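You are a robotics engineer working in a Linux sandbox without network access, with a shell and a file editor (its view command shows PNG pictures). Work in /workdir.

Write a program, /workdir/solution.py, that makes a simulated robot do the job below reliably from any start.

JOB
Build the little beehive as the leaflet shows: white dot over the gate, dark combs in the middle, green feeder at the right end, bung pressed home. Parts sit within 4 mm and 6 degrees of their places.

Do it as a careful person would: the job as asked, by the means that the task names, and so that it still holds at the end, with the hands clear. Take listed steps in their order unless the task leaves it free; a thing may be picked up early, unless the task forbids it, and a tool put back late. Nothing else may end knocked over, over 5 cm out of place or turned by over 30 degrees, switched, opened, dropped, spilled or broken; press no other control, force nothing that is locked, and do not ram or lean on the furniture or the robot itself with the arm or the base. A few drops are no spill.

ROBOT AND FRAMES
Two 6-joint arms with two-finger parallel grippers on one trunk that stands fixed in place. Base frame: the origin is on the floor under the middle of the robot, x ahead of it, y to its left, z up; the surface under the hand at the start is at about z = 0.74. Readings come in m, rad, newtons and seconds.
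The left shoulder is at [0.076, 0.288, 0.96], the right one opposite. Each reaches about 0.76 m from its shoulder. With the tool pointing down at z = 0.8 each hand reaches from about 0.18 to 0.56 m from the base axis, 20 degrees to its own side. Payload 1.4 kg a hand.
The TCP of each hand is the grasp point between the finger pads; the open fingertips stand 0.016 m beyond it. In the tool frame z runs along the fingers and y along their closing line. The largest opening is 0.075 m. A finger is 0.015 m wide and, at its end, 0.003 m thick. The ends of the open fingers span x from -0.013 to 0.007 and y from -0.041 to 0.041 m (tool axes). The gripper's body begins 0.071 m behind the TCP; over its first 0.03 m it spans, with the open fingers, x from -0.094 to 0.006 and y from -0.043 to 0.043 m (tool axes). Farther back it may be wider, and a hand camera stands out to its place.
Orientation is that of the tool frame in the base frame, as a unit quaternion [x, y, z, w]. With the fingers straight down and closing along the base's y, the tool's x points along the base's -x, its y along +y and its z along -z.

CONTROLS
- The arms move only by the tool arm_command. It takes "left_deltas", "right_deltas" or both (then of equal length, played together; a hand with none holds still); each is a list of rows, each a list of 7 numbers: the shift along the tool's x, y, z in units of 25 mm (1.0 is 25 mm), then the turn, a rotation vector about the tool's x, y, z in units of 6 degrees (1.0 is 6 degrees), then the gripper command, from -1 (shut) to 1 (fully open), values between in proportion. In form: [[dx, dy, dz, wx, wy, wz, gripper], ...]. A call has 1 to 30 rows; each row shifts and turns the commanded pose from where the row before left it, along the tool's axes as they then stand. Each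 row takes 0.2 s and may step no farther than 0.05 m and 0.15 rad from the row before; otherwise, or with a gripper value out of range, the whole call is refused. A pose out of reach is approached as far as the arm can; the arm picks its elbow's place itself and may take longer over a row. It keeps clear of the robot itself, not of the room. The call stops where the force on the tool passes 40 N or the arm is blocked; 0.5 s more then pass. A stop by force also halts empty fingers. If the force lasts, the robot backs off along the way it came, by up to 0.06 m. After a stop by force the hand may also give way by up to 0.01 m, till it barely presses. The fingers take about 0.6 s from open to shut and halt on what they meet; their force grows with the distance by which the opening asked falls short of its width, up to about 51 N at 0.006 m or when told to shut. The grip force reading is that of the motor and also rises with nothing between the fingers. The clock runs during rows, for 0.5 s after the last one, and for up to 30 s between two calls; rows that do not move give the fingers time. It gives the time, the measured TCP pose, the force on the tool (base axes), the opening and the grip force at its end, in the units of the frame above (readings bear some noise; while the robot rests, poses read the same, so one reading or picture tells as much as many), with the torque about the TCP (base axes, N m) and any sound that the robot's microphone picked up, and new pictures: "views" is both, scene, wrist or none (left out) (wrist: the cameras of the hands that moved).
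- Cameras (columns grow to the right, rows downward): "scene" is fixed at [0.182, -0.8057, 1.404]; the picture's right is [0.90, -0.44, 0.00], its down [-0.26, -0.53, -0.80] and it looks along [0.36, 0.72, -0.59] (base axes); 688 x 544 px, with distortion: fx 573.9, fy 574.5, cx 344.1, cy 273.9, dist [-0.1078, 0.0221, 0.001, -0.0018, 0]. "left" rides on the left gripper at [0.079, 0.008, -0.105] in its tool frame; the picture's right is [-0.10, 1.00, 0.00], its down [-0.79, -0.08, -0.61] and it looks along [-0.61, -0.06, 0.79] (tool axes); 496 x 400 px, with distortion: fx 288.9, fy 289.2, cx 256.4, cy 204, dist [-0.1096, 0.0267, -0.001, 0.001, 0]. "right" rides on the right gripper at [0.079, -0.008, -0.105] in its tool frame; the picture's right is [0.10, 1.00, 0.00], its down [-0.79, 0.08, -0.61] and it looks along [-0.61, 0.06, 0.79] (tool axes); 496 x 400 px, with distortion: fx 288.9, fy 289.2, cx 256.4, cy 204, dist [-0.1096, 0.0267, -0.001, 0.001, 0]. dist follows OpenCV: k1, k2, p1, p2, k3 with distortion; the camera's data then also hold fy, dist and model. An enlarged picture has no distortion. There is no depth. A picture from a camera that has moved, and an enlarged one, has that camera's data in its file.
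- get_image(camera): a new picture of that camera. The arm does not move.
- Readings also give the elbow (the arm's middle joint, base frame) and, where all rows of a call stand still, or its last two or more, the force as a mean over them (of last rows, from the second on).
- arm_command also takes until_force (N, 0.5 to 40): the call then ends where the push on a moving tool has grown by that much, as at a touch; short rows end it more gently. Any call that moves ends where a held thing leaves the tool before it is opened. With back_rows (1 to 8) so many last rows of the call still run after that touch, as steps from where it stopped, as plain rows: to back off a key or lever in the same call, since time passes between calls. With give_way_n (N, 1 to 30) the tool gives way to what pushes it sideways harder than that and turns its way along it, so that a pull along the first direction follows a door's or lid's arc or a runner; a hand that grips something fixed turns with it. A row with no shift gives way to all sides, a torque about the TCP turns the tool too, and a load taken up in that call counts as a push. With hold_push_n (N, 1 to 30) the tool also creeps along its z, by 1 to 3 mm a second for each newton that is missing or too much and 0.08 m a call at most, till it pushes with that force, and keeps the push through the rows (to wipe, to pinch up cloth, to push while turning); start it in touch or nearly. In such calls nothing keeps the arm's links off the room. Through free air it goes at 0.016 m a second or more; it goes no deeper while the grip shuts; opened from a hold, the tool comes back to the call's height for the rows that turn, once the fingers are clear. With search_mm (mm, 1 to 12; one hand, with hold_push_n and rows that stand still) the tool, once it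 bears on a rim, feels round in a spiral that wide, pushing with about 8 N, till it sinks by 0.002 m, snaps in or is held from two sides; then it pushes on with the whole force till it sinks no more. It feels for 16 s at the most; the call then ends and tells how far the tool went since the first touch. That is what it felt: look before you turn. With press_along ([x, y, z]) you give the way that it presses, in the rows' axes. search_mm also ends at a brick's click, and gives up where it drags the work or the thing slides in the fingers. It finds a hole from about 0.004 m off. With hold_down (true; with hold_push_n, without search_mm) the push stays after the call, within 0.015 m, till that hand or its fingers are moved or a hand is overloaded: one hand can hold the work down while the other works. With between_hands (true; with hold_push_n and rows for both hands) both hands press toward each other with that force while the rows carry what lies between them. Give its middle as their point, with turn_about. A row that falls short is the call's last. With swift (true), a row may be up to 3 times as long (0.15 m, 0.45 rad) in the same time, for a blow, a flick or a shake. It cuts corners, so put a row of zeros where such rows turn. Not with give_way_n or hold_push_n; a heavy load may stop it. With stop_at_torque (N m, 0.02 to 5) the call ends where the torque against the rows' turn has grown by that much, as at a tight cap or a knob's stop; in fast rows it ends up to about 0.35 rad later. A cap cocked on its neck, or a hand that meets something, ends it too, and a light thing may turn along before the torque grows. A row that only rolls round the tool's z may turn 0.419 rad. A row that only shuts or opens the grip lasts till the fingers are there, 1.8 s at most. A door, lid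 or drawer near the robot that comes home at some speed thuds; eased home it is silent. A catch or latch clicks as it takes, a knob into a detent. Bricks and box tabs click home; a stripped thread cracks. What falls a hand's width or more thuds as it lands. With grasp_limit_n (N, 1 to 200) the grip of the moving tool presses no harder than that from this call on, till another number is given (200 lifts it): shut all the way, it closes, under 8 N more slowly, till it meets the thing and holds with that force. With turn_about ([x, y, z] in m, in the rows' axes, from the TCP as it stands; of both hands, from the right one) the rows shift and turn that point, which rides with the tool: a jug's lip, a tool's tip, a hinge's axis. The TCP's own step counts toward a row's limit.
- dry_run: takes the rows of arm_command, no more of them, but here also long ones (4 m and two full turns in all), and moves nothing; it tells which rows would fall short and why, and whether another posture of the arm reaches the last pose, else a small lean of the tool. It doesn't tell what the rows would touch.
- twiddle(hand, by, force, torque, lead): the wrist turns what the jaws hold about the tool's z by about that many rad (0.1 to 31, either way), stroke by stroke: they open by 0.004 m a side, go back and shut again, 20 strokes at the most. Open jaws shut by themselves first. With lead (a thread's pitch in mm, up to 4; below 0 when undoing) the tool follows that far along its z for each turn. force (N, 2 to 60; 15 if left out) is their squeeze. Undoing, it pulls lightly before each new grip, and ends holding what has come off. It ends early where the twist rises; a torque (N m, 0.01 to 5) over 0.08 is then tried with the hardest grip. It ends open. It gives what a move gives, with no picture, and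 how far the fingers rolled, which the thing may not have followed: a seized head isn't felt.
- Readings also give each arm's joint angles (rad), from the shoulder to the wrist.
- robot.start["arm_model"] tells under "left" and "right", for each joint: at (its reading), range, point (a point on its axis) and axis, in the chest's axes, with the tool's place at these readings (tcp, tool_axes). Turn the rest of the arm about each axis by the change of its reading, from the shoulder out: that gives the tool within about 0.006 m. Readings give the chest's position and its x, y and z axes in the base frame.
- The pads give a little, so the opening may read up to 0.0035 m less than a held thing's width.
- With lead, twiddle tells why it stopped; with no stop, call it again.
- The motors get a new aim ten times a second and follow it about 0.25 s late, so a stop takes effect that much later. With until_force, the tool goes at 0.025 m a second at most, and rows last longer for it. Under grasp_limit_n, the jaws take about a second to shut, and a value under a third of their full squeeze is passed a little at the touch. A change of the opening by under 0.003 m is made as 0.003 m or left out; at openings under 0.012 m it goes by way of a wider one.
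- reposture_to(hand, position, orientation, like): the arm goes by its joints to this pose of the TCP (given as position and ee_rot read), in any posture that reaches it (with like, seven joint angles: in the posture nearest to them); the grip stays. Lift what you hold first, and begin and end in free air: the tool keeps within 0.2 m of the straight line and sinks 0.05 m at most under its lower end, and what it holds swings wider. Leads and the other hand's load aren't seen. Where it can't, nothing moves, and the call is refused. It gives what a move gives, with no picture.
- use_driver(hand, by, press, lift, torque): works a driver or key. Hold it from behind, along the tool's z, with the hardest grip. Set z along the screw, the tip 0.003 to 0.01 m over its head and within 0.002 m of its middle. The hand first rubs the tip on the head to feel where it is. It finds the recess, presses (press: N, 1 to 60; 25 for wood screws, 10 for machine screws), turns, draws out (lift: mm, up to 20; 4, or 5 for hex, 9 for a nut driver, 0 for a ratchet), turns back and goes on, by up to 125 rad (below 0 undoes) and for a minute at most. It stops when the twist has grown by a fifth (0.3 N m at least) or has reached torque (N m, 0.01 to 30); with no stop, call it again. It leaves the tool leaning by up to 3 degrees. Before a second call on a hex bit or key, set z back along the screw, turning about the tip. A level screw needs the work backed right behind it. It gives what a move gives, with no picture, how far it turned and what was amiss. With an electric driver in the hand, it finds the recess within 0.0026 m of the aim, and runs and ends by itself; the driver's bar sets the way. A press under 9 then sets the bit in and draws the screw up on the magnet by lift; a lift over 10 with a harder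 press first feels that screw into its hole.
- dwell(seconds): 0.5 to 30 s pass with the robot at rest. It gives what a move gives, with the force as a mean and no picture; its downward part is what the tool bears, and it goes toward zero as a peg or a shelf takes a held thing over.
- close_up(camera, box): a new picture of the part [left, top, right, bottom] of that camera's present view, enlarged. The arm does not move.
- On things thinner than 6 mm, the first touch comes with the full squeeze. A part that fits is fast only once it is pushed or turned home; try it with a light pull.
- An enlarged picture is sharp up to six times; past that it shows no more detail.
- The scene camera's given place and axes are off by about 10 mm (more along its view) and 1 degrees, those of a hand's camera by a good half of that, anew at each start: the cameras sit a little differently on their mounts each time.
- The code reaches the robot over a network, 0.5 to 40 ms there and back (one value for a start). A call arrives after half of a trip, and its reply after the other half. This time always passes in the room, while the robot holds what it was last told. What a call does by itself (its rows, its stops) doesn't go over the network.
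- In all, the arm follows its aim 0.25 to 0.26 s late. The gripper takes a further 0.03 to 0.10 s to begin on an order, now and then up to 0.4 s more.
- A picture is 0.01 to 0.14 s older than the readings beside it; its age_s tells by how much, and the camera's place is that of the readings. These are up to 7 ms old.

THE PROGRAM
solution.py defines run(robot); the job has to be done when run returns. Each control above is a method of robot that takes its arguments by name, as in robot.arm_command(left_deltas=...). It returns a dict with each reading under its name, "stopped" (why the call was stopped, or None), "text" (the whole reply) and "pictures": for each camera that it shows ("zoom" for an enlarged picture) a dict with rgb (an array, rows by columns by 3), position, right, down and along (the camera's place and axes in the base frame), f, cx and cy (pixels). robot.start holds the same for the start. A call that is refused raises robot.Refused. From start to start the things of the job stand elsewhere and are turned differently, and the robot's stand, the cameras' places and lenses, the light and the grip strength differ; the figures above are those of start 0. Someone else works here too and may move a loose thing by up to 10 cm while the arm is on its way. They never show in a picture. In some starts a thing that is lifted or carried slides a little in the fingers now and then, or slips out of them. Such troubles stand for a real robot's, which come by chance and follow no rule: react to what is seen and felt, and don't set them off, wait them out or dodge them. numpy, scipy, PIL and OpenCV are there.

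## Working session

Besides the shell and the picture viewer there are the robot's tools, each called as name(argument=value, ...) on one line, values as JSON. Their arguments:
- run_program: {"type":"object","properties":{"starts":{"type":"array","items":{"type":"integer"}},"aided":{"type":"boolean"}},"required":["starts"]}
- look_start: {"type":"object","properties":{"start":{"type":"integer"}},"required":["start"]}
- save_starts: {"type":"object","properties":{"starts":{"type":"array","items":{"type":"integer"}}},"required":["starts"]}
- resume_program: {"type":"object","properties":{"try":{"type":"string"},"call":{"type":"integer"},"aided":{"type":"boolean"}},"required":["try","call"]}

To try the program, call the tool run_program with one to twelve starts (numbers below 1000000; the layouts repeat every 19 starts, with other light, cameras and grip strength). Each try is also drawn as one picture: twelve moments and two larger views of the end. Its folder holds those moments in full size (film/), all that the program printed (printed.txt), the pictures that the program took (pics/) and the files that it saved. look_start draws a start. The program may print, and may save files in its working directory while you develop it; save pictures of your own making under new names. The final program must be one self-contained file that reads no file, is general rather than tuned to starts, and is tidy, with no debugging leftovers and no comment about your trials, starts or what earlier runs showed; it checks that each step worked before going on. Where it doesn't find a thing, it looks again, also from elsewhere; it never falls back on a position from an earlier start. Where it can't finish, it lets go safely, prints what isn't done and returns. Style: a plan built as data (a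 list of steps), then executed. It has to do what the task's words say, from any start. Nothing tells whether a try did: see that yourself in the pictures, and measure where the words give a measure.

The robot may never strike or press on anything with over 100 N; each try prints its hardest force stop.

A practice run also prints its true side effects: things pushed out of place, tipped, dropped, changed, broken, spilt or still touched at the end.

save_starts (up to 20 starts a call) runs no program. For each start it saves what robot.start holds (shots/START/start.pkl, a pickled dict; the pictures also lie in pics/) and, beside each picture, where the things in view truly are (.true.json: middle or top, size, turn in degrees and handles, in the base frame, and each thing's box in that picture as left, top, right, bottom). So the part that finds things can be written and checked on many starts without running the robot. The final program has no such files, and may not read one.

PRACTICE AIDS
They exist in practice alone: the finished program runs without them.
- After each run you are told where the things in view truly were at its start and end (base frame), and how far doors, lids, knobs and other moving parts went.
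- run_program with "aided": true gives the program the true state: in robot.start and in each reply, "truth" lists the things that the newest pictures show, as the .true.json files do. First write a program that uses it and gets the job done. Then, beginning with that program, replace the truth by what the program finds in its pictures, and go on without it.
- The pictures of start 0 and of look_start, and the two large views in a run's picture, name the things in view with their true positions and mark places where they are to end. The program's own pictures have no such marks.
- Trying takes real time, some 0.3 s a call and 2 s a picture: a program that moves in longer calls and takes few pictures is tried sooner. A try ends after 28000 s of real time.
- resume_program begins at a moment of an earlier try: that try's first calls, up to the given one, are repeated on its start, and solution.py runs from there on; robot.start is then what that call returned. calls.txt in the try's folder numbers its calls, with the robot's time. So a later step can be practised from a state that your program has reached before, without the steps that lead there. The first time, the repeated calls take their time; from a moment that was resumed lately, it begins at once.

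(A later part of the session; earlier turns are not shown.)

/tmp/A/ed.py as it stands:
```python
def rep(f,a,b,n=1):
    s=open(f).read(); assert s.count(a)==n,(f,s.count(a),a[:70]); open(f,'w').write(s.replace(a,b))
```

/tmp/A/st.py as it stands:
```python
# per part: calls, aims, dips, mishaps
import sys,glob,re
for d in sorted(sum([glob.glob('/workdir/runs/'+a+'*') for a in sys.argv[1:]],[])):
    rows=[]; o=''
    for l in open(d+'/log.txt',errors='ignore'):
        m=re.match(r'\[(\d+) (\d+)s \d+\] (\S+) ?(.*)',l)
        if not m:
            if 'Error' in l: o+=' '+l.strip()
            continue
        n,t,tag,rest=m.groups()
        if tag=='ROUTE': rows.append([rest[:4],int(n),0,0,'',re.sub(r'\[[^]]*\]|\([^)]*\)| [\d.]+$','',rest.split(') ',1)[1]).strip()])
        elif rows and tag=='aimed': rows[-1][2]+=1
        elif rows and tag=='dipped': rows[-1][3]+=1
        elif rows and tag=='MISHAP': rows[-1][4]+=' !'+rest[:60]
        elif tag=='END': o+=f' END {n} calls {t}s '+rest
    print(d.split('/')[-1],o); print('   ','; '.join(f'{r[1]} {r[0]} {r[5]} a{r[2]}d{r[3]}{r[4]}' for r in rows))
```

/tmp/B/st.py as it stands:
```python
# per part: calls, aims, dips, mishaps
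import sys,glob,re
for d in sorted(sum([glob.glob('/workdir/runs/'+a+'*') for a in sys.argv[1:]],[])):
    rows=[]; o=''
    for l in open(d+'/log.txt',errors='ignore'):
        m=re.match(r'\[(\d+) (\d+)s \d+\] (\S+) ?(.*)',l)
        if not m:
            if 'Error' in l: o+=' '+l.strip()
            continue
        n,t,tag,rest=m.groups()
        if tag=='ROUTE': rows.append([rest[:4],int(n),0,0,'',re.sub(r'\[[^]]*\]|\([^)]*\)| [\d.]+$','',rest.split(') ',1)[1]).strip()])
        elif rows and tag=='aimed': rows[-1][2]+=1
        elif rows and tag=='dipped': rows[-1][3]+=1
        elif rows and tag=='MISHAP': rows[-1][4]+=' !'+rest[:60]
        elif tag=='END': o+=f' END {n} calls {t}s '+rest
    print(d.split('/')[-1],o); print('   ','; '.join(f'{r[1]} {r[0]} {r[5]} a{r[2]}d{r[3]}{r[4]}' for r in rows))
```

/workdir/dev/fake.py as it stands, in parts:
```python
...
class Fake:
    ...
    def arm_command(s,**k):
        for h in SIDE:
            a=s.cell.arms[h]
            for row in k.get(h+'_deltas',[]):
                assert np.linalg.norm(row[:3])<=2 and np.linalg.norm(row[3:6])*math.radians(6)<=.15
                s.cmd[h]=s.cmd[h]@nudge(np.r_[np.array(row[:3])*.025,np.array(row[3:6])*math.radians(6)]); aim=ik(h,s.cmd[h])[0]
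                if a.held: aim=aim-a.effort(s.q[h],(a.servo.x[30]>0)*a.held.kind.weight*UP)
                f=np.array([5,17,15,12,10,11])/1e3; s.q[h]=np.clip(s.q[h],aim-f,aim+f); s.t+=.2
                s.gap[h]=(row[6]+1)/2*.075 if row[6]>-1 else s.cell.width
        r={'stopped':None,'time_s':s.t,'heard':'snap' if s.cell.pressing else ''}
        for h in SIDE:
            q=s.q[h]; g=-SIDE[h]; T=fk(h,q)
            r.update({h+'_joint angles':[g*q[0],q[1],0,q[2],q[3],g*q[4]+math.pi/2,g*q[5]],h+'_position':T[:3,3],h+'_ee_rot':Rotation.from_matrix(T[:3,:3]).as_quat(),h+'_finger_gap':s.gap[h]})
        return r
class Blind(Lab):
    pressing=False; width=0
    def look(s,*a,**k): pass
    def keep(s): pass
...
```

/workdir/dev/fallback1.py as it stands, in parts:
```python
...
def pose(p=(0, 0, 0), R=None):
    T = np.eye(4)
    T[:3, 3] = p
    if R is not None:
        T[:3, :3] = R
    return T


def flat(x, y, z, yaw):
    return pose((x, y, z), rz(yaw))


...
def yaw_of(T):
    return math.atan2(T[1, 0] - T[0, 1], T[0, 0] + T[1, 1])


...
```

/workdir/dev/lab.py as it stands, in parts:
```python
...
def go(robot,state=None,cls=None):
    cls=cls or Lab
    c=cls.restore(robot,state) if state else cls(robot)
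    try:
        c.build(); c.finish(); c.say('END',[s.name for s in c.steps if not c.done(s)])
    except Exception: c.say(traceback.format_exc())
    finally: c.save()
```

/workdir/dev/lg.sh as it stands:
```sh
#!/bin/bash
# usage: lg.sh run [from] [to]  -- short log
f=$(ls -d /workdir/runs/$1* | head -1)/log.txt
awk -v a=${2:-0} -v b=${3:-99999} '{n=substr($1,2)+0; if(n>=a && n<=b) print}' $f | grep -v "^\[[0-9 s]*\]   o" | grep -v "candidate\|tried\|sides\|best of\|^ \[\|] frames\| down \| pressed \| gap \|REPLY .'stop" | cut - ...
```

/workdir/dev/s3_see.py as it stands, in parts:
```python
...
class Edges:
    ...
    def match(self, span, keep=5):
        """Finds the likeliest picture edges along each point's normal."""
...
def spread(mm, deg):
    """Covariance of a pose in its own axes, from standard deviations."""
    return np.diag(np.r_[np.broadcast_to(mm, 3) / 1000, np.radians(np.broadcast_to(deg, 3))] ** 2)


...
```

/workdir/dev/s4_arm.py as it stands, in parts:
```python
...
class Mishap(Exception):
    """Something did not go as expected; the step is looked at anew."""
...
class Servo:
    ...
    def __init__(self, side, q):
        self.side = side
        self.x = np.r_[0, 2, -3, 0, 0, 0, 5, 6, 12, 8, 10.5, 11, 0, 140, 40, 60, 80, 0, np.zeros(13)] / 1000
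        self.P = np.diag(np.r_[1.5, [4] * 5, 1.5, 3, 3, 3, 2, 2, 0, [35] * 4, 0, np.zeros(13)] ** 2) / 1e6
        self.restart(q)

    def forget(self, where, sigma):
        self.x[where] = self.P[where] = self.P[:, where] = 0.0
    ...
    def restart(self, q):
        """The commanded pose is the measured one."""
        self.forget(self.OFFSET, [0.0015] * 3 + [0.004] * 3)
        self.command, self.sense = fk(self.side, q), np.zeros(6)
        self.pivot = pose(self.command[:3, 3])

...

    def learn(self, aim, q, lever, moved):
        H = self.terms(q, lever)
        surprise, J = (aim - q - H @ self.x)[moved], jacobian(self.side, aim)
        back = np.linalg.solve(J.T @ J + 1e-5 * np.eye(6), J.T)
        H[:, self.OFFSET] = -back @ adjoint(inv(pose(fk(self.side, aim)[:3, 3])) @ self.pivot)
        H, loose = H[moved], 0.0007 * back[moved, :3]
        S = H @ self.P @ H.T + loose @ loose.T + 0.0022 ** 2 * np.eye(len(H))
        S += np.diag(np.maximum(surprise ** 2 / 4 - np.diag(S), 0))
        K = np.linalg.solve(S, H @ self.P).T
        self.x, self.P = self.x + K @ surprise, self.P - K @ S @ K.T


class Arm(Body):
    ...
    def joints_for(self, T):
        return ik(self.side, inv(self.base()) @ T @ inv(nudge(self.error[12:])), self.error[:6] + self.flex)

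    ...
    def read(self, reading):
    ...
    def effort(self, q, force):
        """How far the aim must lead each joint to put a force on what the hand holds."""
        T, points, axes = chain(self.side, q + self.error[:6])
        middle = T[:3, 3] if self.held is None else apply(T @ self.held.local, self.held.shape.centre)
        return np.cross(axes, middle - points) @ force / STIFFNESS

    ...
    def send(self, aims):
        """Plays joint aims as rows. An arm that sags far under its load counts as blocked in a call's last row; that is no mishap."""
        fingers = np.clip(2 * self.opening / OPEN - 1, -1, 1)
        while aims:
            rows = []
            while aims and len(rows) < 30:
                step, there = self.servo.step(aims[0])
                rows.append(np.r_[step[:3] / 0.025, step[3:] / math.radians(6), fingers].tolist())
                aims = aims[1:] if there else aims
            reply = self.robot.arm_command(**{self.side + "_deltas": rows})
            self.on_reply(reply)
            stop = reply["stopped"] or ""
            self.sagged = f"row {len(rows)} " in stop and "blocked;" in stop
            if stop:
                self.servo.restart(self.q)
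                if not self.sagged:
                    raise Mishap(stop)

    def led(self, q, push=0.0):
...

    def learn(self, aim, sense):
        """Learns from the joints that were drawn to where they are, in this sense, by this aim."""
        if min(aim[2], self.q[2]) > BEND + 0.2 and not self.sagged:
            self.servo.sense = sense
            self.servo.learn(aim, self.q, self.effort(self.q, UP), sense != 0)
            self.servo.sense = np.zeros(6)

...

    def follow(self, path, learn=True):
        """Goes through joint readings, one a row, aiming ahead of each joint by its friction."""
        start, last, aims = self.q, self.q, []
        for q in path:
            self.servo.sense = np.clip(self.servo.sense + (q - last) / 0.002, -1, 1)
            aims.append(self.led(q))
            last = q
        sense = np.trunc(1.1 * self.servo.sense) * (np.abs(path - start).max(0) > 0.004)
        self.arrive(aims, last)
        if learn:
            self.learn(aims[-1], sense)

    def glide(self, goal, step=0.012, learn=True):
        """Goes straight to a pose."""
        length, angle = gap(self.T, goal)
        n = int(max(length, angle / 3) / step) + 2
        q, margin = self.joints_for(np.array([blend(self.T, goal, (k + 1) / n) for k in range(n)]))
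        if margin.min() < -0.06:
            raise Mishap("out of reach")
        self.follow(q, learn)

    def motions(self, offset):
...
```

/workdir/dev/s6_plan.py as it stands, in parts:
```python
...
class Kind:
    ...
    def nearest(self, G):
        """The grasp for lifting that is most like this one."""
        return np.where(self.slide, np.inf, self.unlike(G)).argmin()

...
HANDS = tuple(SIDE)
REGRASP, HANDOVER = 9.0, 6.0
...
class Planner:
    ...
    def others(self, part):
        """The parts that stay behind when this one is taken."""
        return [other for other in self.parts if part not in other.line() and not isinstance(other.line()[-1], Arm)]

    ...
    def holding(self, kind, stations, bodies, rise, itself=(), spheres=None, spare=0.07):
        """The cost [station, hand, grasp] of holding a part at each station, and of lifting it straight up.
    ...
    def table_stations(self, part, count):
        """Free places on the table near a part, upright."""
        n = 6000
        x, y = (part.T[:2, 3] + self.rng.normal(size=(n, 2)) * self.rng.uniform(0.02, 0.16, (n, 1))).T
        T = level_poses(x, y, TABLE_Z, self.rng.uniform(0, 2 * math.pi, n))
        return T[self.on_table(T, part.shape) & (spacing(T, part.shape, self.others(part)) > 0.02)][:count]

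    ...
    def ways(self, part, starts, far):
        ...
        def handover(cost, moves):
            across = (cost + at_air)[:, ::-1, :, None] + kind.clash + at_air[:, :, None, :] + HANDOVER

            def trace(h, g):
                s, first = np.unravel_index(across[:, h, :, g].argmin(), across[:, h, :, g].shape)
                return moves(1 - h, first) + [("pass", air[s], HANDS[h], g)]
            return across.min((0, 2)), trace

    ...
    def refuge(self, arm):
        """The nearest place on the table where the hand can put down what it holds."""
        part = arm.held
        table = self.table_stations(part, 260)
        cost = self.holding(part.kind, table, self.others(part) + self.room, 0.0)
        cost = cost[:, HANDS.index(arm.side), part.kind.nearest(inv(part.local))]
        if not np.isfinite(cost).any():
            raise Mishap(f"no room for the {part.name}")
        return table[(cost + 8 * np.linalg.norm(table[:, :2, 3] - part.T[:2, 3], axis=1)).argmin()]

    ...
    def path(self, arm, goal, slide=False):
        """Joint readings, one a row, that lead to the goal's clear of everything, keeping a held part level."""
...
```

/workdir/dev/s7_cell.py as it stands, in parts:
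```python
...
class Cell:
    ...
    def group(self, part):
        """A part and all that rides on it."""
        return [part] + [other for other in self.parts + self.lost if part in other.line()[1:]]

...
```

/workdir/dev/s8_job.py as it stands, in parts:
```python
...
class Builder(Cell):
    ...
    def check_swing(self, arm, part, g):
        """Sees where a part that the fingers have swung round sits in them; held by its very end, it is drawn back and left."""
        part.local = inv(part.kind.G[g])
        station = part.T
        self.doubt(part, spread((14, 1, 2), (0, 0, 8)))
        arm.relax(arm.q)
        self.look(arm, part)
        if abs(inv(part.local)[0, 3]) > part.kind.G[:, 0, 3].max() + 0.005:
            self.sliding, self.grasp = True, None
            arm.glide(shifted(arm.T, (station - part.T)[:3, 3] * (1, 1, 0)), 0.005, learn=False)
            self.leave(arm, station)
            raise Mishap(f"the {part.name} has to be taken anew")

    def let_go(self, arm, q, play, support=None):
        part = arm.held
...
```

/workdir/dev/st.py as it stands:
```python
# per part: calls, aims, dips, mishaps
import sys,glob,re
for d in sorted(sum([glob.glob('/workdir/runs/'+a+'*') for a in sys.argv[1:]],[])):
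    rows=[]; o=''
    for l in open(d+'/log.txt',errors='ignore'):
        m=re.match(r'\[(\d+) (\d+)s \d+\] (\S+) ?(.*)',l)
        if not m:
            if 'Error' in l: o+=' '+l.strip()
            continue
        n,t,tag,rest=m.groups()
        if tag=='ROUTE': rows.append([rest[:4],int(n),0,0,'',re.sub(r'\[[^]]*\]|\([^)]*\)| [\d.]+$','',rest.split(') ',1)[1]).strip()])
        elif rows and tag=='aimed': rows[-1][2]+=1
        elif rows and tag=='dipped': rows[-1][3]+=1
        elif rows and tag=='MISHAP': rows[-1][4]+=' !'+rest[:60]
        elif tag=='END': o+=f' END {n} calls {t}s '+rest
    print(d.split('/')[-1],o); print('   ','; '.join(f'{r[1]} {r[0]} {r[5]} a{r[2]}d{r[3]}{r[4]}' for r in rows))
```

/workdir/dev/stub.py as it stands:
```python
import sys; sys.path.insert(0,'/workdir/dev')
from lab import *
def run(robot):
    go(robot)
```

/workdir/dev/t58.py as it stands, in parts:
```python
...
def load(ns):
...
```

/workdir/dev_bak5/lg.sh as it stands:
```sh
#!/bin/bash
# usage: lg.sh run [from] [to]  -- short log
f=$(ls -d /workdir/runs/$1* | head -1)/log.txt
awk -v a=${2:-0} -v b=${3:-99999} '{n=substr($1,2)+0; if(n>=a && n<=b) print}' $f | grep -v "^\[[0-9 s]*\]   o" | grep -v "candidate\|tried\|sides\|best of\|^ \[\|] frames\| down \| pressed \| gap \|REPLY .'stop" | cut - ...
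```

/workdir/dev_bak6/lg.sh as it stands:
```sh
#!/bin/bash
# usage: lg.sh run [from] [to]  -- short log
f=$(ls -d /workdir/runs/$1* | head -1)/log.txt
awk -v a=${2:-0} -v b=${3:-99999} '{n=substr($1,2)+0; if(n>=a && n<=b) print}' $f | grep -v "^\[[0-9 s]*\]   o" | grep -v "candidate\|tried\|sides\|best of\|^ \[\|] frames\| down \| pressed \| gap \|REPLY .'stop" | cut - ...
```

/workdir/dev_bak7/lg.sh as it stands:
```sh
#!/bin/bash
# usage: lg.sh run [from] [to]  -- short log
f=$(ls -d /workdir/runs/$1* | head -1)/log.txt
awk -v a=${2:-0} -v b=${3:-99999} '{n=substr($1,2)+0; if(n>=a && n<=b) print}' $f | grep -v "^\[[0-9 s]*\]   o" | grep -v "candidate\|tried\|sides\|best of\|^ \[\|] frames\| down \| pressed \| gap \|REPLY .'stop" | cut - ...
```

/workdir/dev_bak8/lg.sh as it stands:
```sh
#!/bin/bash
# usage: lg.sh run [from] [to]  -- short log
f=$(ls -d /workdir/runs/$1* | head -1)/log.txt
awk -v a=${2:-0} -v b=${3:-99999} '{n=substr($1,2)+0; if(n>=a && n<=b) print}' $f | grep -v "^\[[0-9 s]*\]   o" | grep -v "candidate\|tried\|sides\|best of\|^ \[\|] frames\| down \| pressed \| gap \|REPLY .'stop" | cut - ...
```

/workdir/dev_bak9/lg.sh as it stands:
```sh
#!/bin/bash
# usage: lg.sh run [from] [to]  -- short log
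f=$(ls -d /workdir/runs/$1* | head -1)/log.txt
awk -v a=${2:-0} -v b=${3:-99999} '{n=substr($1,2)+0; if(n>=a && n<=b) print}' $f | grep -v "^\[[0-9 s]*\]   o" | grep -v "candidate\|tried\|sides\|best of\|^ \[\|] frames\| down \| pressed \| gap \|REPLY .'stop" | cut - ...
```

```bash
cd /workdir/dev; cat > /tmp/b6.py <<'E'
from lab import *
import glob,re
for d in sorted(glob.glob('/workdir/runs/0[34]*')):
    try: L=open(d+'/log.txt',errors='ignore').read().split('\n'); st,log=pickle.load(open(d+'/log.pkl','rb'))
    except: continue
    if 'pictures' not in st or 'scene' not in st['pictures'] or not st.get('truth') or st['time_s']>0: continue
    R=[(int(m.group(1)),m.group(2)) for l in L if (m:=re.match(r'\[(\d+) \d+s \d+\] ROUTE (....)',l))]
    def off(n,name,ref='hive box'):
        for e in log[:n][::-1]:
            tr={t['name']:t for t in e[2].get('truth') or []}
            if name in tr and ref in tr: return ((np.array(tr[name]['centre'])-tr[ref]['centre'])@rz(math.radians(tr[ref]['yaw']))*1e3)[:2]
    b=[n for n,x in R if x=='bung']; r=[n for n,x in R if x=='roof']
    if not b or not r: continue
    push=[l.split('push')[1].split(']')[0]+']' for l in L if '] push' in l]
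    try: a,c,e,f,g=off(b[0],'crown board'),off(r[0],'crown board'),off(len(log),'crown board'),off(len(log),'hive roof'),off(len(log),'hive box','hive floor')-(0,17.3)
    except: continue
    n=np.linalg.norm
    print(d[-13:],'crown %.1f -> %.1f -> %.1f  roof %.1f  roof-crown %.1f box %.1f roof-floor %.1f'%(n(a),n(c),n(e),n(f),n(f-e),n(g),n(f+g)),push[-1][:16],len(push))
E
export OMP_NUM_THREADS=1 OPENBLAS_NUM_THREADS=1; PYTHONPATH=.:$PYTHONPATH python3 /tmp/b6.py
```

```text
/030_start119 crown 2.8 -> 0.0 -> 1.0  roof 0.0  roof-crown 1.0 box 0.6 roof-floor 0.6  [-10.7  -5.3  - 1
/030_start145 crown 1.4 -> 2.8 -> 1.4  roof 2.2  roof-crown 1.0 box 1.2 roof-floor 2.0  [-0.2  0.5 -0.7 1
s/030_start62 crown 3.2 -> 3.2 -> 1.0  roof 1.0  roof-crown 1.4 box 1.9 roof-floor 1.8  [-10.7   5.8  - 1
s/030_start71 crown 0.0 -> 1.4 -> 1.0  roof 0.0  roof-crown 1.0 box 1.3 roof-floor 1.3  [-1.4  1.3 -0.3 1
s/030_start75 crown 1.0 -> 2.0 -> 1.0  roof 1.0  roof-crown 2.0 box 0.7 roof-floor 1.2  [-0.8  0.6  1.  1
032_start1004 crown 1.0 -> 0.0 -> 0.0  roof 373.0  roof-crown 373.0 box 1.0 roof-floor 373.1  [-7.2  2.  -0.9 1Traceback (most recent call last):
  File "/tmp/b6.py", line 18, in <module>
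    print(d[-13:],'crown %.1f -> %.1f -> %.1f  roof %.1f  roof-crown %.1f box %.1f roof-floor %.1f'%(n(a),n(c),n(e),n(f),n(f-e),n(g),n(f+g)),push[-1][:16],len(push))
                                                                                                                                             ~~~~^^^^
IndexError: list index out of range
```

```bash
cd /workdir/dev; sed -i "s/push\[-1\]\[:16\]/(push or [''])[-1][:13]/" /tmp/b6.py; export OMP_NUM_THREADS=1 OPENBLAS_NUM_THREADS=1; PYTHONPATH=.:$PYTHONPATH python3 /tmp/b6.py | tail -n +7 | sed 's/roof-crown/r-c/; s/roof-floor/r-f/'; ./lg.sh 043_start2126 625 706
```

```text
032_start1005 crown 2.2 -> 2.2 -> 2.2  roof 2.2  r-c 0.0 box 0.3 r-f 1.9  0
032_start1011 crown 2.0 -> 1.0 -> 1.0  roof 1.0  r-c 2.0 box 0.4 r-f 1.2  [-2.1 -1.2 - 1
032_start1013 crown 1.0 -> 0.0 -> 0.0  roof 1.4  r-c 1.4 box 0.8 r-f 1.2  [-9.4  3.  - 1
033_start1998 crown 1.0 -> 1.4 -> 1.4  roof 1.4  r-c 0.0 box 0.7 r-f 1.1  [-1.5 -0.6   1
033_start2000 crown 1.0 -> 1.0 -> 1.0  roof 1.0  r-c 0.0 box 0.9 r-f 0.5  [-6.4 -1.8 - 1
033_start2001 crown 2.0 -> 3.2 -> 3.2  roof 1.4  r-c 2.0 box 0.2 r-f 1.4  [-6.6  2.8 - 1
033_start2002 crown 1.0 -> 2.2 -> 1.4  roof 1.0  r-c 2.2 box 0.0 r-f 1.0  [ 1.1  0.2   1
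033_start2003 crown 1.0 -> 1.4 -> 1.4  roof 2.8  r-c 1.4 box 0.6 r-f 2.5  [-3.6 -1.2   1
033_start2011 crown 0.0 -> 1.0 -> 1.0  roof 448.8  r-c 448.4 box 1.1 r-f 448.0  0
039_start2109 crown 0.0 -> 0.0 -> 0.0  roof 2.0  r-c 2.0 box 0.8 r-f 2.0  [-8.7 -4.5 - 1
039_start2110 crown 1.0 -> 1.4 -> 1.4  roof 1.4  r-c 2.0 box 1.9 r-f 2.4  [-1.1  0.5 - 1
039_start2111 crown 1.0 -> 2.2 -> 1.0  roof 1.4  r-c 2.2 box 2.0 r-f 2.5  [ 0.8  0.7   1
039_start2112 crown 1.4 -> 0.0 -> 0.0  roof 2.2  r-c 2.2 box 1.0 r-f 1.4  [-6.8 -2.4   1
039_start2114 crown 2.0 -> 1.0 -> 1.0  roof 1.0  r-c 1.4 box 0.9 r-f 0.6  [-6.5 -5.5 - 1
042_start2111 crown 2.2 -> 1.4 -> 1.4  roof 2.0  r-c 1.4 box 0.5 r-f 1.8  [-2.  -0.7   1
042_start2113 crown 1.4 -> 1.0 -> 1.0  roof 2.0  r-c 1.0 box 1.2 r-f 2.0  [-0.4  0.2 - 1
042_start2115 crown 1.0 -> 2.0 -> 1.0  roof 2.2  r-c 1.4 box 1.0 r-f 2.2  [-2.8  1.7 - 1
042_start2117 crown 2.0 -> 1.0 -> 1.0  roof 2.2  r-c 2.0 box 0.3 r-f 1.9  [-1.4 -1.6   1
042_start2122 crown 1.0 -> 1.4 -> 1.0  roof 0.0  r-c 1.0 box 0.6 r-f 0.6  [ 0.2  0.4   1
042_start2125 crown 1.0 -> 1.4 -> 1.4  roof 2.2  r-c 1.0 box 0.5 r-f 2.0  [-4.   1.8 - 1
043_start2117 crown 1.0 -> 2.2 -> 2.2  roof 2.2  r-c 0.0 box 0.6 r-f 1.8  [-4.6 -1.7 - 1
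043_start2126 crown 2.2 -> 3.2 -> 3.2  roof 412.5  r-c 415.0 box 0.8 r-f 413.2  [-8.5 -4.5 - 1
043_start2127 crown 0.0 -> 1.4 -> 1.0  roof 2.0  r-c 2.2 box 0.4 r-f 2.2  [ 0.1  0.1   1
043_start2128 crown 0.0 -> 1.0 -> 1.0  roof 1.4  r-c 2.2 box 0.6 r-f 2.1  [-7.9  4.5 - 1
043_start2129 crown 2.0 -> 3.2 -> 2.2  roof 2.0  r-c 2.2 box 1.2 r-f 2.9  [ 0.1 -1.9 - 1
043_start2130 crown 2.0 -> 2.2 -> 2.0  roof 3.2  r-c 1.4 box 0.9 r-f 2.3  [-0.4  0.6   1
[625 1370s 1390] ROUTE crown board (462,311,740,89) l54[6 5]>(631,-19,868,124) 6.2
[639 1395s 1413] at grasp [-0.4  2.4 -0.9  1.6  5.6 -5.7]
[655 1427s 1452] aimed [0.9] [-0.4 -0.8  4.7 -0.7 -0.2  0.6] | err [ 1.6 -1.1  0.7] t1
[656 1429s 1453] dipped [-0.8 -1.7 -0.5 -0.6 -0.1  0.8] | err [ 0.7 -0.5 -1.5] t0
[661 1434s 1461] left [-1.4 -1.4  0.2 -0.1  0.   0.9] | err [ 1.2 -0.7  0.2] t0
[662 1434s 1464] ROUTE bung (430,1,740,12) r54[-7 -3]>(633,-19,879,25) 1.3
[672 1468s 1483] at grasp [-1.1 -0.9 -0.3 -0.4  0.6 -0. ]
[686 1492s 1514] aimed [1.] [ 1.6 -0.8  9.2 -0.1 -0.5 -0.3] | err [ 0.3 -1.1  0.7] t3
[687 1495s 1516] dipped [ 0.2  0.2 -7.1  0.   0.9 -0.2] | err [ 0.9 -1.  -0.6] t4
[694 1503s 1527] left [ 0.6  0.  -0.1 -0.2 -0.1  0. ] | err [ 0.5  0.2 -0.6] t0
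[699 1510s 1535] over 0.7659095800708358 [-1.  -0.4 -9.3  0.2 -0.3  0. ]
[700 1512s 1536] touch [-1.9 -0.7 -0.9  0.4 -0.6 -0. ] | err [ 0.5  0.3 -0.5] t0
[701 1517s 1542] REPLY {'heard': 'snap'}
[701 1517s 1542] push [-8.5 -4.5 -0.1 -0.2  0.5 -0. ] | err [-0.1 -0.5  0.5] t0
[706 1521s 1550] ROUTE roof (698,-339,739,80) r62[30  0]~50=(350,-60,920,-100)l62[-30   0]>(633,-19,856,-56) 24.4
```

```bash
cd /workdir/dev; cat > /tmp/e2.py <<'E'
from ed import rep
rep('s4_arm.py','''        self.restart(q)

    def forget''','''        self.command = fk(side, q)
        self.restart(q)

    def forget''')
rep('s4_arm.py','''        """The commanded pose is the measured one."""
        self.forget(self.OFFSET, [0.0015] * 3 + [0.004] * 3)
''','''        """The commanded pose has been set to the measured one: the less exactly, the farther off it was."""
        length, angle = gap(self.command, fk(self.side, q))
        self.forget(self.OFFSET, [0.0015 + 0.15 * length] * 3 + [0.004 + 0.25 * angle] * 3)
''')
rep('s4_arm.py','''    def learn(self, aim, q, lever, moved):
''','''    def learn(self, aim, q, lever, moved, free):
        """Learns from where an aim has brought the joints; a great surprise in `free` air is put down to the commanded pose."""
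''')
rep('s4_arm.py','''        S = H @ self.P @ H.T + loose @ loose.T + 0.0022 ** 2 * np.eye(len(H))
''','''        noise = loose @ loose.T + 0.0022 ** 2 * np.eye(len(H))
        self.nis = free * surprise @ np.linalg.solve(H @ self.P @ H.T + noise, surprise)  #dev
        if free and surprise @ np.linalg.solve(H @ self.P @ H.T + noise, surprise) > 100:
            self.P[self.OFFSET, self.OFFSET] += spread(10, 2)
        S = H @ self.P @ H.T + noise
''')
rep('s4_arm.py','''            if stop:
                self.servo.restart(self.q)
                if not self.sagged:
                    raise Mishap(stop)
''','''            if stop or "out of reach" in reply["text"]:
                self.servo.restart(self.q)
            if stop and not self.sagged:
                raise Mishap(stop)
''')
rep('s4_arm.py','''    def learn(self, aim, sense):
''','''    def learn(self, aim, sense, free=False):
''')
rep('s4_arm.py','''self.effort(self.q, UP), sense != 0)
''','''self.effort(self.q, UP), sense != 0, free)
            self.servo.nis > 30 and getattr(self.robot, 'say', print)('NIS', self.side, round(self.servo.nis))  #dev
''')
rep('s4_arm.py','''    def follow(self, path, learn=True):
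''','''    def follow(self, path, learn=True, free=True):
''')
rep('s4_arm.py','''            self.learn(aims[-1], sense)
''','''            self.learn(aims[-1], sense, free)
''')
rep('s4_arm.py','''        self.follow(q, learn)
''','''        self.follow(q, learn, free=False)
''')
rep('s6_plan.py''','''        """The nearest place on the table where the hand can put down what it holds."""
        part = arm.held
        table = self.table_stations(part, 260)
        cost = self.holding(part.kind, table, self.others(part) + self.room, 0.0)
        cost = cost[:, HANDS.index(arm.side), part.kind.nearest(inv(part.local))]
        if not np.isfinite(cost).any():
''','''        """The nearest place on the table where the hand can put down what it holds, or else the one it came from."""
        part = arm.held
        table = self.table_stations(part, 260)
        cost = self.holding(part.kind, table, self.others(part) + self.room, 0.0)
        cost = cost[:, HANDS.index(arm.side), part.kind.nearest(inv(part.local))]
        if not np.isfinite(cost).any():
            for parent, T in part.haunts[::-1]:
                if parent is None and arm.joints_for(T @ inv(part.local))[1] > -0.02:
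                    return T
''')
rep('s6_plan.py','''            across = (cost + at_air)[:, ::-1, :, None] + kind.clash + at_air[:, :, None, :] + HANDOVER
''','''            taking = at_air + self.shunned.get(part, 0.0) + HANDOVER
            across = (cost + at_air)[:, ::-1, :, None] + kind.clash + taking[:, :, None, :]
''')
rep('s8_job.py','''            raise Mishap(f"the {part.name} has to be taken anew")
''','''            raise Mishap(f"the {part.name} has to be taken anew")
        part.haunts.append((None, flat(*part.T[:2, 3], TABLE_Z, yaw_of(part.T))))
''')
E
PYTHONPATH=.:$PYTHONPATH python3 /tmp/e2.py; grep -n "def refuge" -A16 s6_plan.py; sed -i "s/r={'stopped':None,/r={'stopped':None,'text':'',/; s/    def look(s,\*a,\*\*k): pass/    def look(s,*a,**k): pass\n    def survey(s): return []\n    def inspect(s,p): pass/" fake.py; export OMP_NUM_THREADS=1 OPENBLAS_NUM_THREADS=1; timeout 500 python3 fake.py "[3]"; cat > ../solution.py <<'E'
import sys; sys.path.insert(0,'/workdir/dev')
from lab import *
def run(robot):
    go(robot,'/workdir/runs/043_start2126/state47.pkl')
E
ls ../runs/043_start2126/state4*
```

```text
394:    def refuge(self, arm):
395-        """The nearest place on the table where the hand can put down what it holds, or else the one it came from."""
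396-        part = arm.held
397-        table = self.table_stations(part, 260)
398-        cost = self.holding(part.kind, table, self.others(part) + self.room, 0.0)
399-        cost = cost[:, HANDS.index(arm.side), part.kind.nearest(inv(part.local))]
400-        if not np.isfinite(cost).any():
401-            for parent, T in part.haunts[::-1]:
402-                if parent is None and arm.joints_for(T @ inv(part.local))[1] > -0.02:
403-                    return T
404-            raise Mishap(f"no room for the {part.name}")
405-        return table[(cost + 8 * np.linalg.norm(table[:, :2, 3] - part.T[:2, 3], axis=1)).argmin()]
406-
407-    def landing(self, part):
408-        """Where a part would first touch something if it were lowered straight down."""
409-        drops = np.arange(0, 0.4, 0.003)
410-        clear = distances(apply(part.T, part.kind.skin) - drops[:, None, None] * UP, self.others(part) + self.room)
Not done: crown board, bung, roof
3 ok ['crown board', 'bung', 'roof'] 447 178
../runs/043_start2126/state424.pkl
../runs/043_start2126/state459.pkl
../runs/043_start2126/state47.pkl
../runs/043_start2126/state491.pkl
```

```bash
cd /workdir/dev; grep -n "crown\|MISHAP" /tmp/fake3.txt | head -8 | cut -c1-160; grep -A12 "ROUTE crown" /tmp/fake3.txt | head -30 | cut -c1-160
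```

```text
87:[163 343s 126] ROUTE crown board (505,386,740,-103) l54[8 0]>(626,-7,868,136) 2.8
108:[197 410s 131] MISHAP the crown board does not go in
109:[198 412s 131] ROUTE crown board (625,-5,897,136) >(626,-7,868,136) 0.6
128:[223 440s 134] MISHAP the crown board does not go in
129:[224 442s 134] ROUTE crown board (625,-5,897,136) >(652,271,740,179)l54[8 0]>(626,-7,868,136) 16.1
130:[230 456s 139] ROUTE crown board (654,270,740,179) l54[7 3]>(626,-7,868,136) 4.9
151:[260 497s 145] MISHAP the crown board does not go in
152:[261 498s 145] ROUTE crown board (625,-5,897,136) >(626,-7,868,136) 2.1
[163 343s 126] ROUTE crown board (505,386,740,-103) l54[8 0]>(626,-7,868,136) 2.8
[169 369s 127] at grasp [-0.3 -0.1 -1.4 -0.1  0.1 -0. ]
[170 369s 127] gap 0.052
[175 385s 131] aimed [0.6] [-1.3 -0.5  8.7 -0.1  0.4  0. ] | err 
[176 386s 131] dipped [ 1.1  0.3 -8.2  0.4 -1.1  0. ] | err 
[177 387s 131] dipped [  2.5   0.7 -17.3   0.6  -1.9   0. ] | err 
[179 390s 131] aimed [0.4] [-0.9 -0.4  6.8 -0.1  0.2  0. ] | err 
[180 391s 131] dipped [ 1.2  0.3 -8.2  0.4 -1.1  0. ] | err 
[181 391s 131] dipped [  2.6   0.8 -17.2   0.6  -1.9   0. ] | err 
[183 394s 131] aimed [0.4] [-1.  -0.2  6.8 -0.3  0.1 -0.1] | err 
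[184 395s 131] dipped [ 1.1  0.5 -8.1  0.2 -1.2 -0.1] | err 
[185 396s 131] dipped [  2.6   1.  -17.2   0.5  -2.   -0.1] | err 
[187 399s 131] aimed [0.4] [-0.9 -0.4  6.8  0.1  0.2 -0.1] | err 
--
[198 412s 131] ROUTE crown board (625,-5,897,136) >(626,-7,868,136) 0.6
[201 416s 134] aimed [0.4] [-1.1 -0.3  7.9 -0.2  0.3 -0.1] | err 
[202 417s 134] dipped [ 1.3  0.4 -8.7  0.3 -1.2 -0.1] | err 
[203 417s 134] dipped [  2.7   0.9 -17.7   0.6  -2.   -0.1] | err 
[205 420s 134] aimed [0.4] [-0.9 -0.3  6.5 -0.1  0.1 -0.1] | err 
[206 421s 134] dipped [ 1.2  0.4 -8.3  0.3 -1.1 -0.1] | err 
[207 422s 134] dipped [  2.7   0.9 -17.4   0.6  -1.9  -0.1] | err 
[209 425s 134] aimed [0.4] [-0.9 -0.1  6.7 -0.3  0.1 -0.2] | err 
[210 426s 134] dipped [ 1.2  0.6 -8.2  0.1 -1.2 -0.2] | err 
[211 427s 134] dipped [  2.6   1.1 -17.3   0.4  -1.9  -0.2] | err 
[213 430s 134] aimed [0.4] [-0.8 -0.5  6.8  0.1  0.2  0.1] | err 
[214 431s 134] dipped [ 1.3  0.2 -8.2  0.5 -1.1  0.1] | err 
[215 431s 134] dipped [  2.7   0.7 -17.2   0.8  -1.9   0.1] | err 
--
[224 442s 134] ROUTE crown board (625,-5,897,136) >(652,271,740,179)l54[8 0]>(626,-7,868,136) 16.1
[230 456s 139] ROUTE crown board (654,270,740,179) l54[7 3]>(626,-7,868,136) 4.9
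```

resume_program(try="043_start2126", call=47, aided=true)

```text
start 2126: the program ran to its end; ended at 1268 s after 549 calls; force stops 0; side effects: none; picture: runs/044_start2126/film.png
truly, at the start (base frame, m): hive floor middle [0.674, 0.001, 0.758], turned 85.0 degrees; entrance gate middle [0.486, 0.107, 0.765], turned -54.0 degrees; hive box middle [0.708, 0.371, 0.795], turned 11.0 degrees; foundation frame middle [0.463, -0.211, 0.797], turned -87.0 degrees; foundation frame middle [0.469, -0.334, 0.797], turned -87.0 degrees; comb frame middle [0.465, -0.252, 0.797], turned -87.0 degrees; comb frame middle [0.473, -0.416, 0.797], turned -87.0 degrees; foundation frame middle [0.471, -0.375, 0.797], turned -87.0 degrees; frame feeder middle [0.467, -0.293, 0.797], turned -87.0 degrees; crown board middle [0.463, 0.312, 0.752], turned -91.0 degrees; hive roof middle [0.701, -0.337, 0.785], turned -100.0 degrees; cork bung middle [0.432, 0.002, 0.755], turned -114.0 degrees; frame rack middle [0.468, -0.313, 0.789], turned -87.0 degrees; gate block middle [0.486, 0.107, 0.748], turned -54.0 degrees
truly, at the end (base frame, m): hive floor middle [0.628, -0.029, 0.758], turned -53.0 degrees; entrance gate middle [0.575, -0.069, 0.778], turned -53.0 degrees; hive box middle [0.642, -0.018, 0.813], turned -53.0 degrees; hive roof middle [0.642, -0.018, 0.901], turned 127.0 degrees; frame rack middle [0.47, -0.313, 0.789], turned -87.0 degrees; gate block middle [0.486, 0.107, 0.748], turned -54.0 degrees
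The beehive is built.
```

```bash
cd /workdir/dev; python3 st.py 044; grep "NIS\|stray" ../runs/044*/log.txt; python3 - <<'E'
import pickle
st,log=pickle.load(open('/workdir/runs/044_start2126/log.pkl','rb'))
print([(i,l) for i,(n,k,r) in enumerate(log,48) for l in r.get('text','').split('\n') if 'out of reach' in l])
E
./lg.sh 044 440 560; cp stub.py ../solution.py; echo; ./lg.sh 043_start2127 350 385; echo; ./lg.sh 043_start2129 80 156;  echo; ./lg.sh 043_start2130 347 401
```

```text
044_start2126  END 596 calls 1268s []
    47 floo l35s>r45> a0d0; 68 floo r45s> a0d0; 91 gate l45> a5d10; 157 box  l54> a1d1; 187 comb r54> a2d3; 225 comb r54> a2d2; 259 foun r54> a2d2; 291 foun r54> a2d3; 328 foun r62> a2d2; 359 feed r62> a3d4; 403 crow l54> a1d1; 432 bung r54> a1d2; 474 roof r62~50=l62> a0d0 !the fingers missed the roof; 505 roof r70~50=l62> a0d0 !the fingers missed the roof; 531 roof r70~28=l62> a0d0; 553 roof =l62> a3d2
[489 992s 870] stray roof
[516 1071s 921] stray roof
[]
[440 913s 791] at grasp [ 1.6  0.8  1.6  0.2 -0.3 -0. ]
[453 935s 815] aimed [0.9] [ 0.2  0.7  7.2 -0.8  0.4 -0.1] | err [ 0.9 -2.1  0.7] t3
[454 937s 817] dipped [-1.3  0.8 -5.  -1.2  1.4 -0. ] | err [ 1.  -1.9 -0.5] t4
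[455 938s 818] dipped [ -0.6   0.9 -12.4  -1.3   1.7  -0. ] | err [ 0.3  0.2 -1. ] t4
[462 947s 829] left [ 0.2  0.   0.2 -0.3 -0.4 -0.1] | err [ 0.6  0.7 -0.3] t0
[467 953s 836] over 0.8690815623672886 [ 1.4 -0.1 -6.   0.7 -0.3 -0.1]
[468 955s 837] touch [ 1.2 -0.5 -0.8  0.7 -0.6 -0.1] | err [ 0.6  0.7 -0.2] t0
[469 960s 843] REPLY {'heard': 'snap'}
[469 960s 843] push [-1.6 -2.1  0.2  0.4  0.2 -0.2] | err [ 0.  -0.1  0.8] t0
[474 964s 849] ROUTE roof (699,-338,739,80) r62[30  0]~50=(350,-60,920,-100)l62[-30   0]>(640,-19,856,-53) 24.4
[485 986s 866] at grasp [-0.7 -0.6 -2.7 -0.1  1.   0. ]
[486 988s 867] MISHAP the fingers missed the roof
[489 992s 870] stray roof
[505 1048s 905] ROUTE roof (722,-349,739,92) r70[39  0]~50=(350,-60,920,-100)l62[-30   0]>(640,-19,856,-53) 25.6
[511 1064s 916] at grasp [ 1.  -0.9 -0.5  0.  -0.2 -0.2]
[512 1065s 917] MISHAP the fingers missed the roof
[516 1071s 921] stray roof
[531 1122s 954] ROUTE roof (727,-362,740,103) r70[39  0]~28=(350,-60,920,-100)l62[-30   0]>(640,-19,856,-53) 23.4
[539 1142s 967] at grasp [-1.4 -0.1 -0.1  0.3  0.4  0.3]
[553 1176s 1002] ROUTE roof (733,-364,803,130) =(350,-60,920,-100)l62[-30   0]>(640,-20,856,-53) 10.9

[350 671s 719] ROUTE bung (418,-117,739,2) r45[-6  2]>(607,-76,879,28) 1.2
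[358 702s 743] MISHAP the bung is not where it was
[382 781s 799] ROUTE bung (472,-124,740,9) r70[-10   4]>(607,-76,878,88) 2.8

[80 200s 271] ROUTE box (582,339,739,88) l35[ 0 66]>(528,-33,757,-20) 1.0
[89 229s 293] at grasp [-0.8 -1.2  0.1 -0.2 -0.  -0.1]
[105 257s 329] aimed [0.9] [ 0.9  0.   6.2  0.3 -0.3 -0.1] | err [ 0.2 -0.6 -0.1] t1
[106 259s 331] dipped [-2.3  1.  -3.1  0.5  0.7 -0.1] | err [ 0.2 -0.1 -0.5] t1
[107 260s 332] dipped [-4.6  0.9 -9.2  0.5  1.3 -0.2] | err [-0.5  0.2 -0.6] t1
[114 268s 341] left [-3.1 -0.   5.3 -0.1  2.8 -0.6] | err [ 0.6 -0.5 -0.1] t3
[129 317s 376] ROUTE box (525,-31,763,-21) r25[  0 -66]>(528,-32,758,-20) 0.4
[136 338s 392] at grasp [ 0.8 -0.8  0.7 -0.2  0.2 -0.1]
[147 350s 409] aimed [0.4] [ 1.9  1.6  6.2  0.3 -0.1 -0.2] | err [-0.2 -0.7 -0.1] t0
[148 351s 410] dipped [ -2.4  -3.  -10.5  -1.1   1.2  -0.2] | err [-1.  -1.  -0.9] t1
[155 360s 419] left [ 0.1 -0.1  0.   0.   0.  -0. ] | err [-0.6 -1.2 -0.3] t0
[156 360s 420] ROUTE comb (373,-408,749,93) r45[0 0]>(513,-26,769,160) 0.9

[347 737s 785] ROUTE feeder (403,-249,749,89) r35[0 0]>(528,-84,769,80) 0.6
[353 749s 797] at grasp [-0.2  0.9 -0.8  0.1 -0.1 -0.2]
[366 770s 822] aimed [0.4] [ 0.5 -1.7  6.5 -0.2 -0.4 -0. ] | err [ 1.1 -1.6  2.1] t1
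[367 772s 824] dipped [-1.2  0.5 -7.2  1.1  0.6 -0. ] | err [ 0.7 -1.   1.4] t1
[373 780s 835] aimed [0.8] [ 1.6 -1.5  7.3 -0.9 -0.8  0.3] | err [ 0.2 -1.1  2.4] t1
[374 782s 838] dipped [ 1.  -1.   0.2 -0.3 -0.3  0.3] | err [ 0.1 -2.1  1.3] t1
[375 784s 839] dipped [ 1.4 -2.5 -0.7 -0.6 -0.3  0.2] | err [-0.  -1.4  1.3] t1
[379 788s 846] aimed [0.9] [ 0.3 -0.2  4.7 -0.2 -0.7 -0. ] | err [-1.5 -2.3  2.8] t1
[380 790s 847] dipped [ 0.3 -0.2  0.7 -0.  -0.4 -0. ] | err [-1.3 -2.5  1.7] t1
[381 791s 849] dipped [ 0.9 -2.4 -0.4 -0.4 -0.4 -0.2] | err [-0.4 -2.8  0.7] t1
[386 797s 857] aimed [0.7] [ 1.9 -1.4  8.2 -0.2 -0.1  0.2] | err [ 0.5 -1.   2.2] t1
[387 799s 859] dipped [ 1.7 -1.6  1.2  0.1  0.3  0.1] | err [ 1.1 -1.   1.3] t1
[388 800s 861] dipped [ 1.7 -2.4  0.6 -0.   0.4  0.1] | err [ 1.2 -1.2  0.7] t1
[392 805s 867] aimed [0.8] [-0.3 -1.1  8.2 -0.6 -0.6 -0. ] | err [-0.1 -1.6  3.2] t0
[393 806s 869] dipped [-2.1  0.4 -7.6  0.7  0.4 -0.1] | err [ 0.9 -1.1  2.5] t2
[400 814s 880] left [-0.   0.1  0.5  0.3  0.1  0.1] | err [-0.1 -1.3  2.1] t0
[401 814s 881] ROUTE crown board (472,352,740,82) l35[2 4]>(542,-0,868,80) 0.5
```

```bash
cd /workdir; ls; ls dev; wc -l dev/s*.py; cp -r dev dev_bak10; cat dev/build.py; cat dev/stub.py
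```

```text
dev
dev_bak1
dev_bak2
dev_bak3
dev_bak4
dev_bak5
dev_bak6
dev_bak7
dev_bak8
dev_bak9
lay.py
pics
runs
shots
solution.py
start0
__pycache__
build.py
dv.py
ed.py
ex10.py
ex9.py
fake.py
fallback1.py
fitkin.py
lab.py
lg.sh
meas.py
models0.py
modfit.py
old_see.py
s1_kin.py
s2_shape.py
s3_see.py
s4_arm.py
s5_find.py
s6_plan.py
s7_cell.py
s8_job.py
sh.py
sheet.py
sm.sh
sr.py
st.py
stub.py
t1.py
t10.py
t11.py
t12.py
t13.py
t14.py
t15.py
t16.py
t17.py
t18.py
t19.py
t2.py
t20.py
t21.py
t22.py
t23.py
t24.py
t25.py
t26.py
t27.py
t28.py
t29.py
t3.py
t30.py
t31.py
t32.py
t33.py
t34.py
t35.py
t36.py
t4.py
t40.py
t41.py
t42.py
t43.py
t44.py
t45.py
t46.py
t47.py
t48.py
t49.py
t5.py
t50.py
t51.py
t52.py
t53.py
t54.py
t55.py
t56.py
t57.py
t58.py
t59.py
t6.py
t60.py
t61.py
t62.py
t7.py
t8.py
t9.py
tr.py
xlib.py
   168 dev/s1_kin.py
   185 dev/s2_shape.py
   381 dev/s3_see.py
   342 dev/s4_arm.py
   127 dev/s5_find.py
   510 dev/s6_plan.py
   393 dev/s7_cell.py
   467 dev/s8_job.py
     7 dev/sh.py
    14 dev/sheet.py
     8 dev/sr.py
    16 dev/st.py
     4 dev/stub.py
  2622 total
import re,sys
HEAD='''"""Builds the beehive: floor, gate, box, combs, foundations, feeder, crown board, bung and roof.

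The parts are found by their colours and then tracked by fitting solid models to the edges in the pictures,
which also tells how far off the readings of the soft arms are. The plan is the list in leaflet_steps().
"""
import contextlib
import itertools
import math

import cv2
import numpy as np
from scipy.optimize import linear_sum_assignment
from scipy.spatial import ConvexHull
from scipy.spatial.transform import Rotation
'''
out=HEAD
for f in 's1_kin s2_shape s3_see s4_arm s5_find s6_plan s7_cell s8_job'.split():
    L=[l for l in open(f'/workdir/dev/{f}.py').read().split('\n') if not l.endswith('#dev') and not re.match(r'(import|from) ',l)]
    out+='\n\n'+'\n'.join(L).strip('\n')+'\n'
out=re.sub(r'\n{3,}(    )',r'\n\n\1',out)
out=re.sub(r'\n{4,}','\n\n\n',out).replace('reply = self.reply =','reply =')
compile(out,'solution.py','exec')
open(sys.argv[1] if len(sys.argv)>1 else '/workdir/solution.py','w').write(out)
print(out.count('\n'),'lines')
import sys; sys.path.insert(0,'/workdir/dev')
from lab import *
def run(robot):
    go(robot)
```

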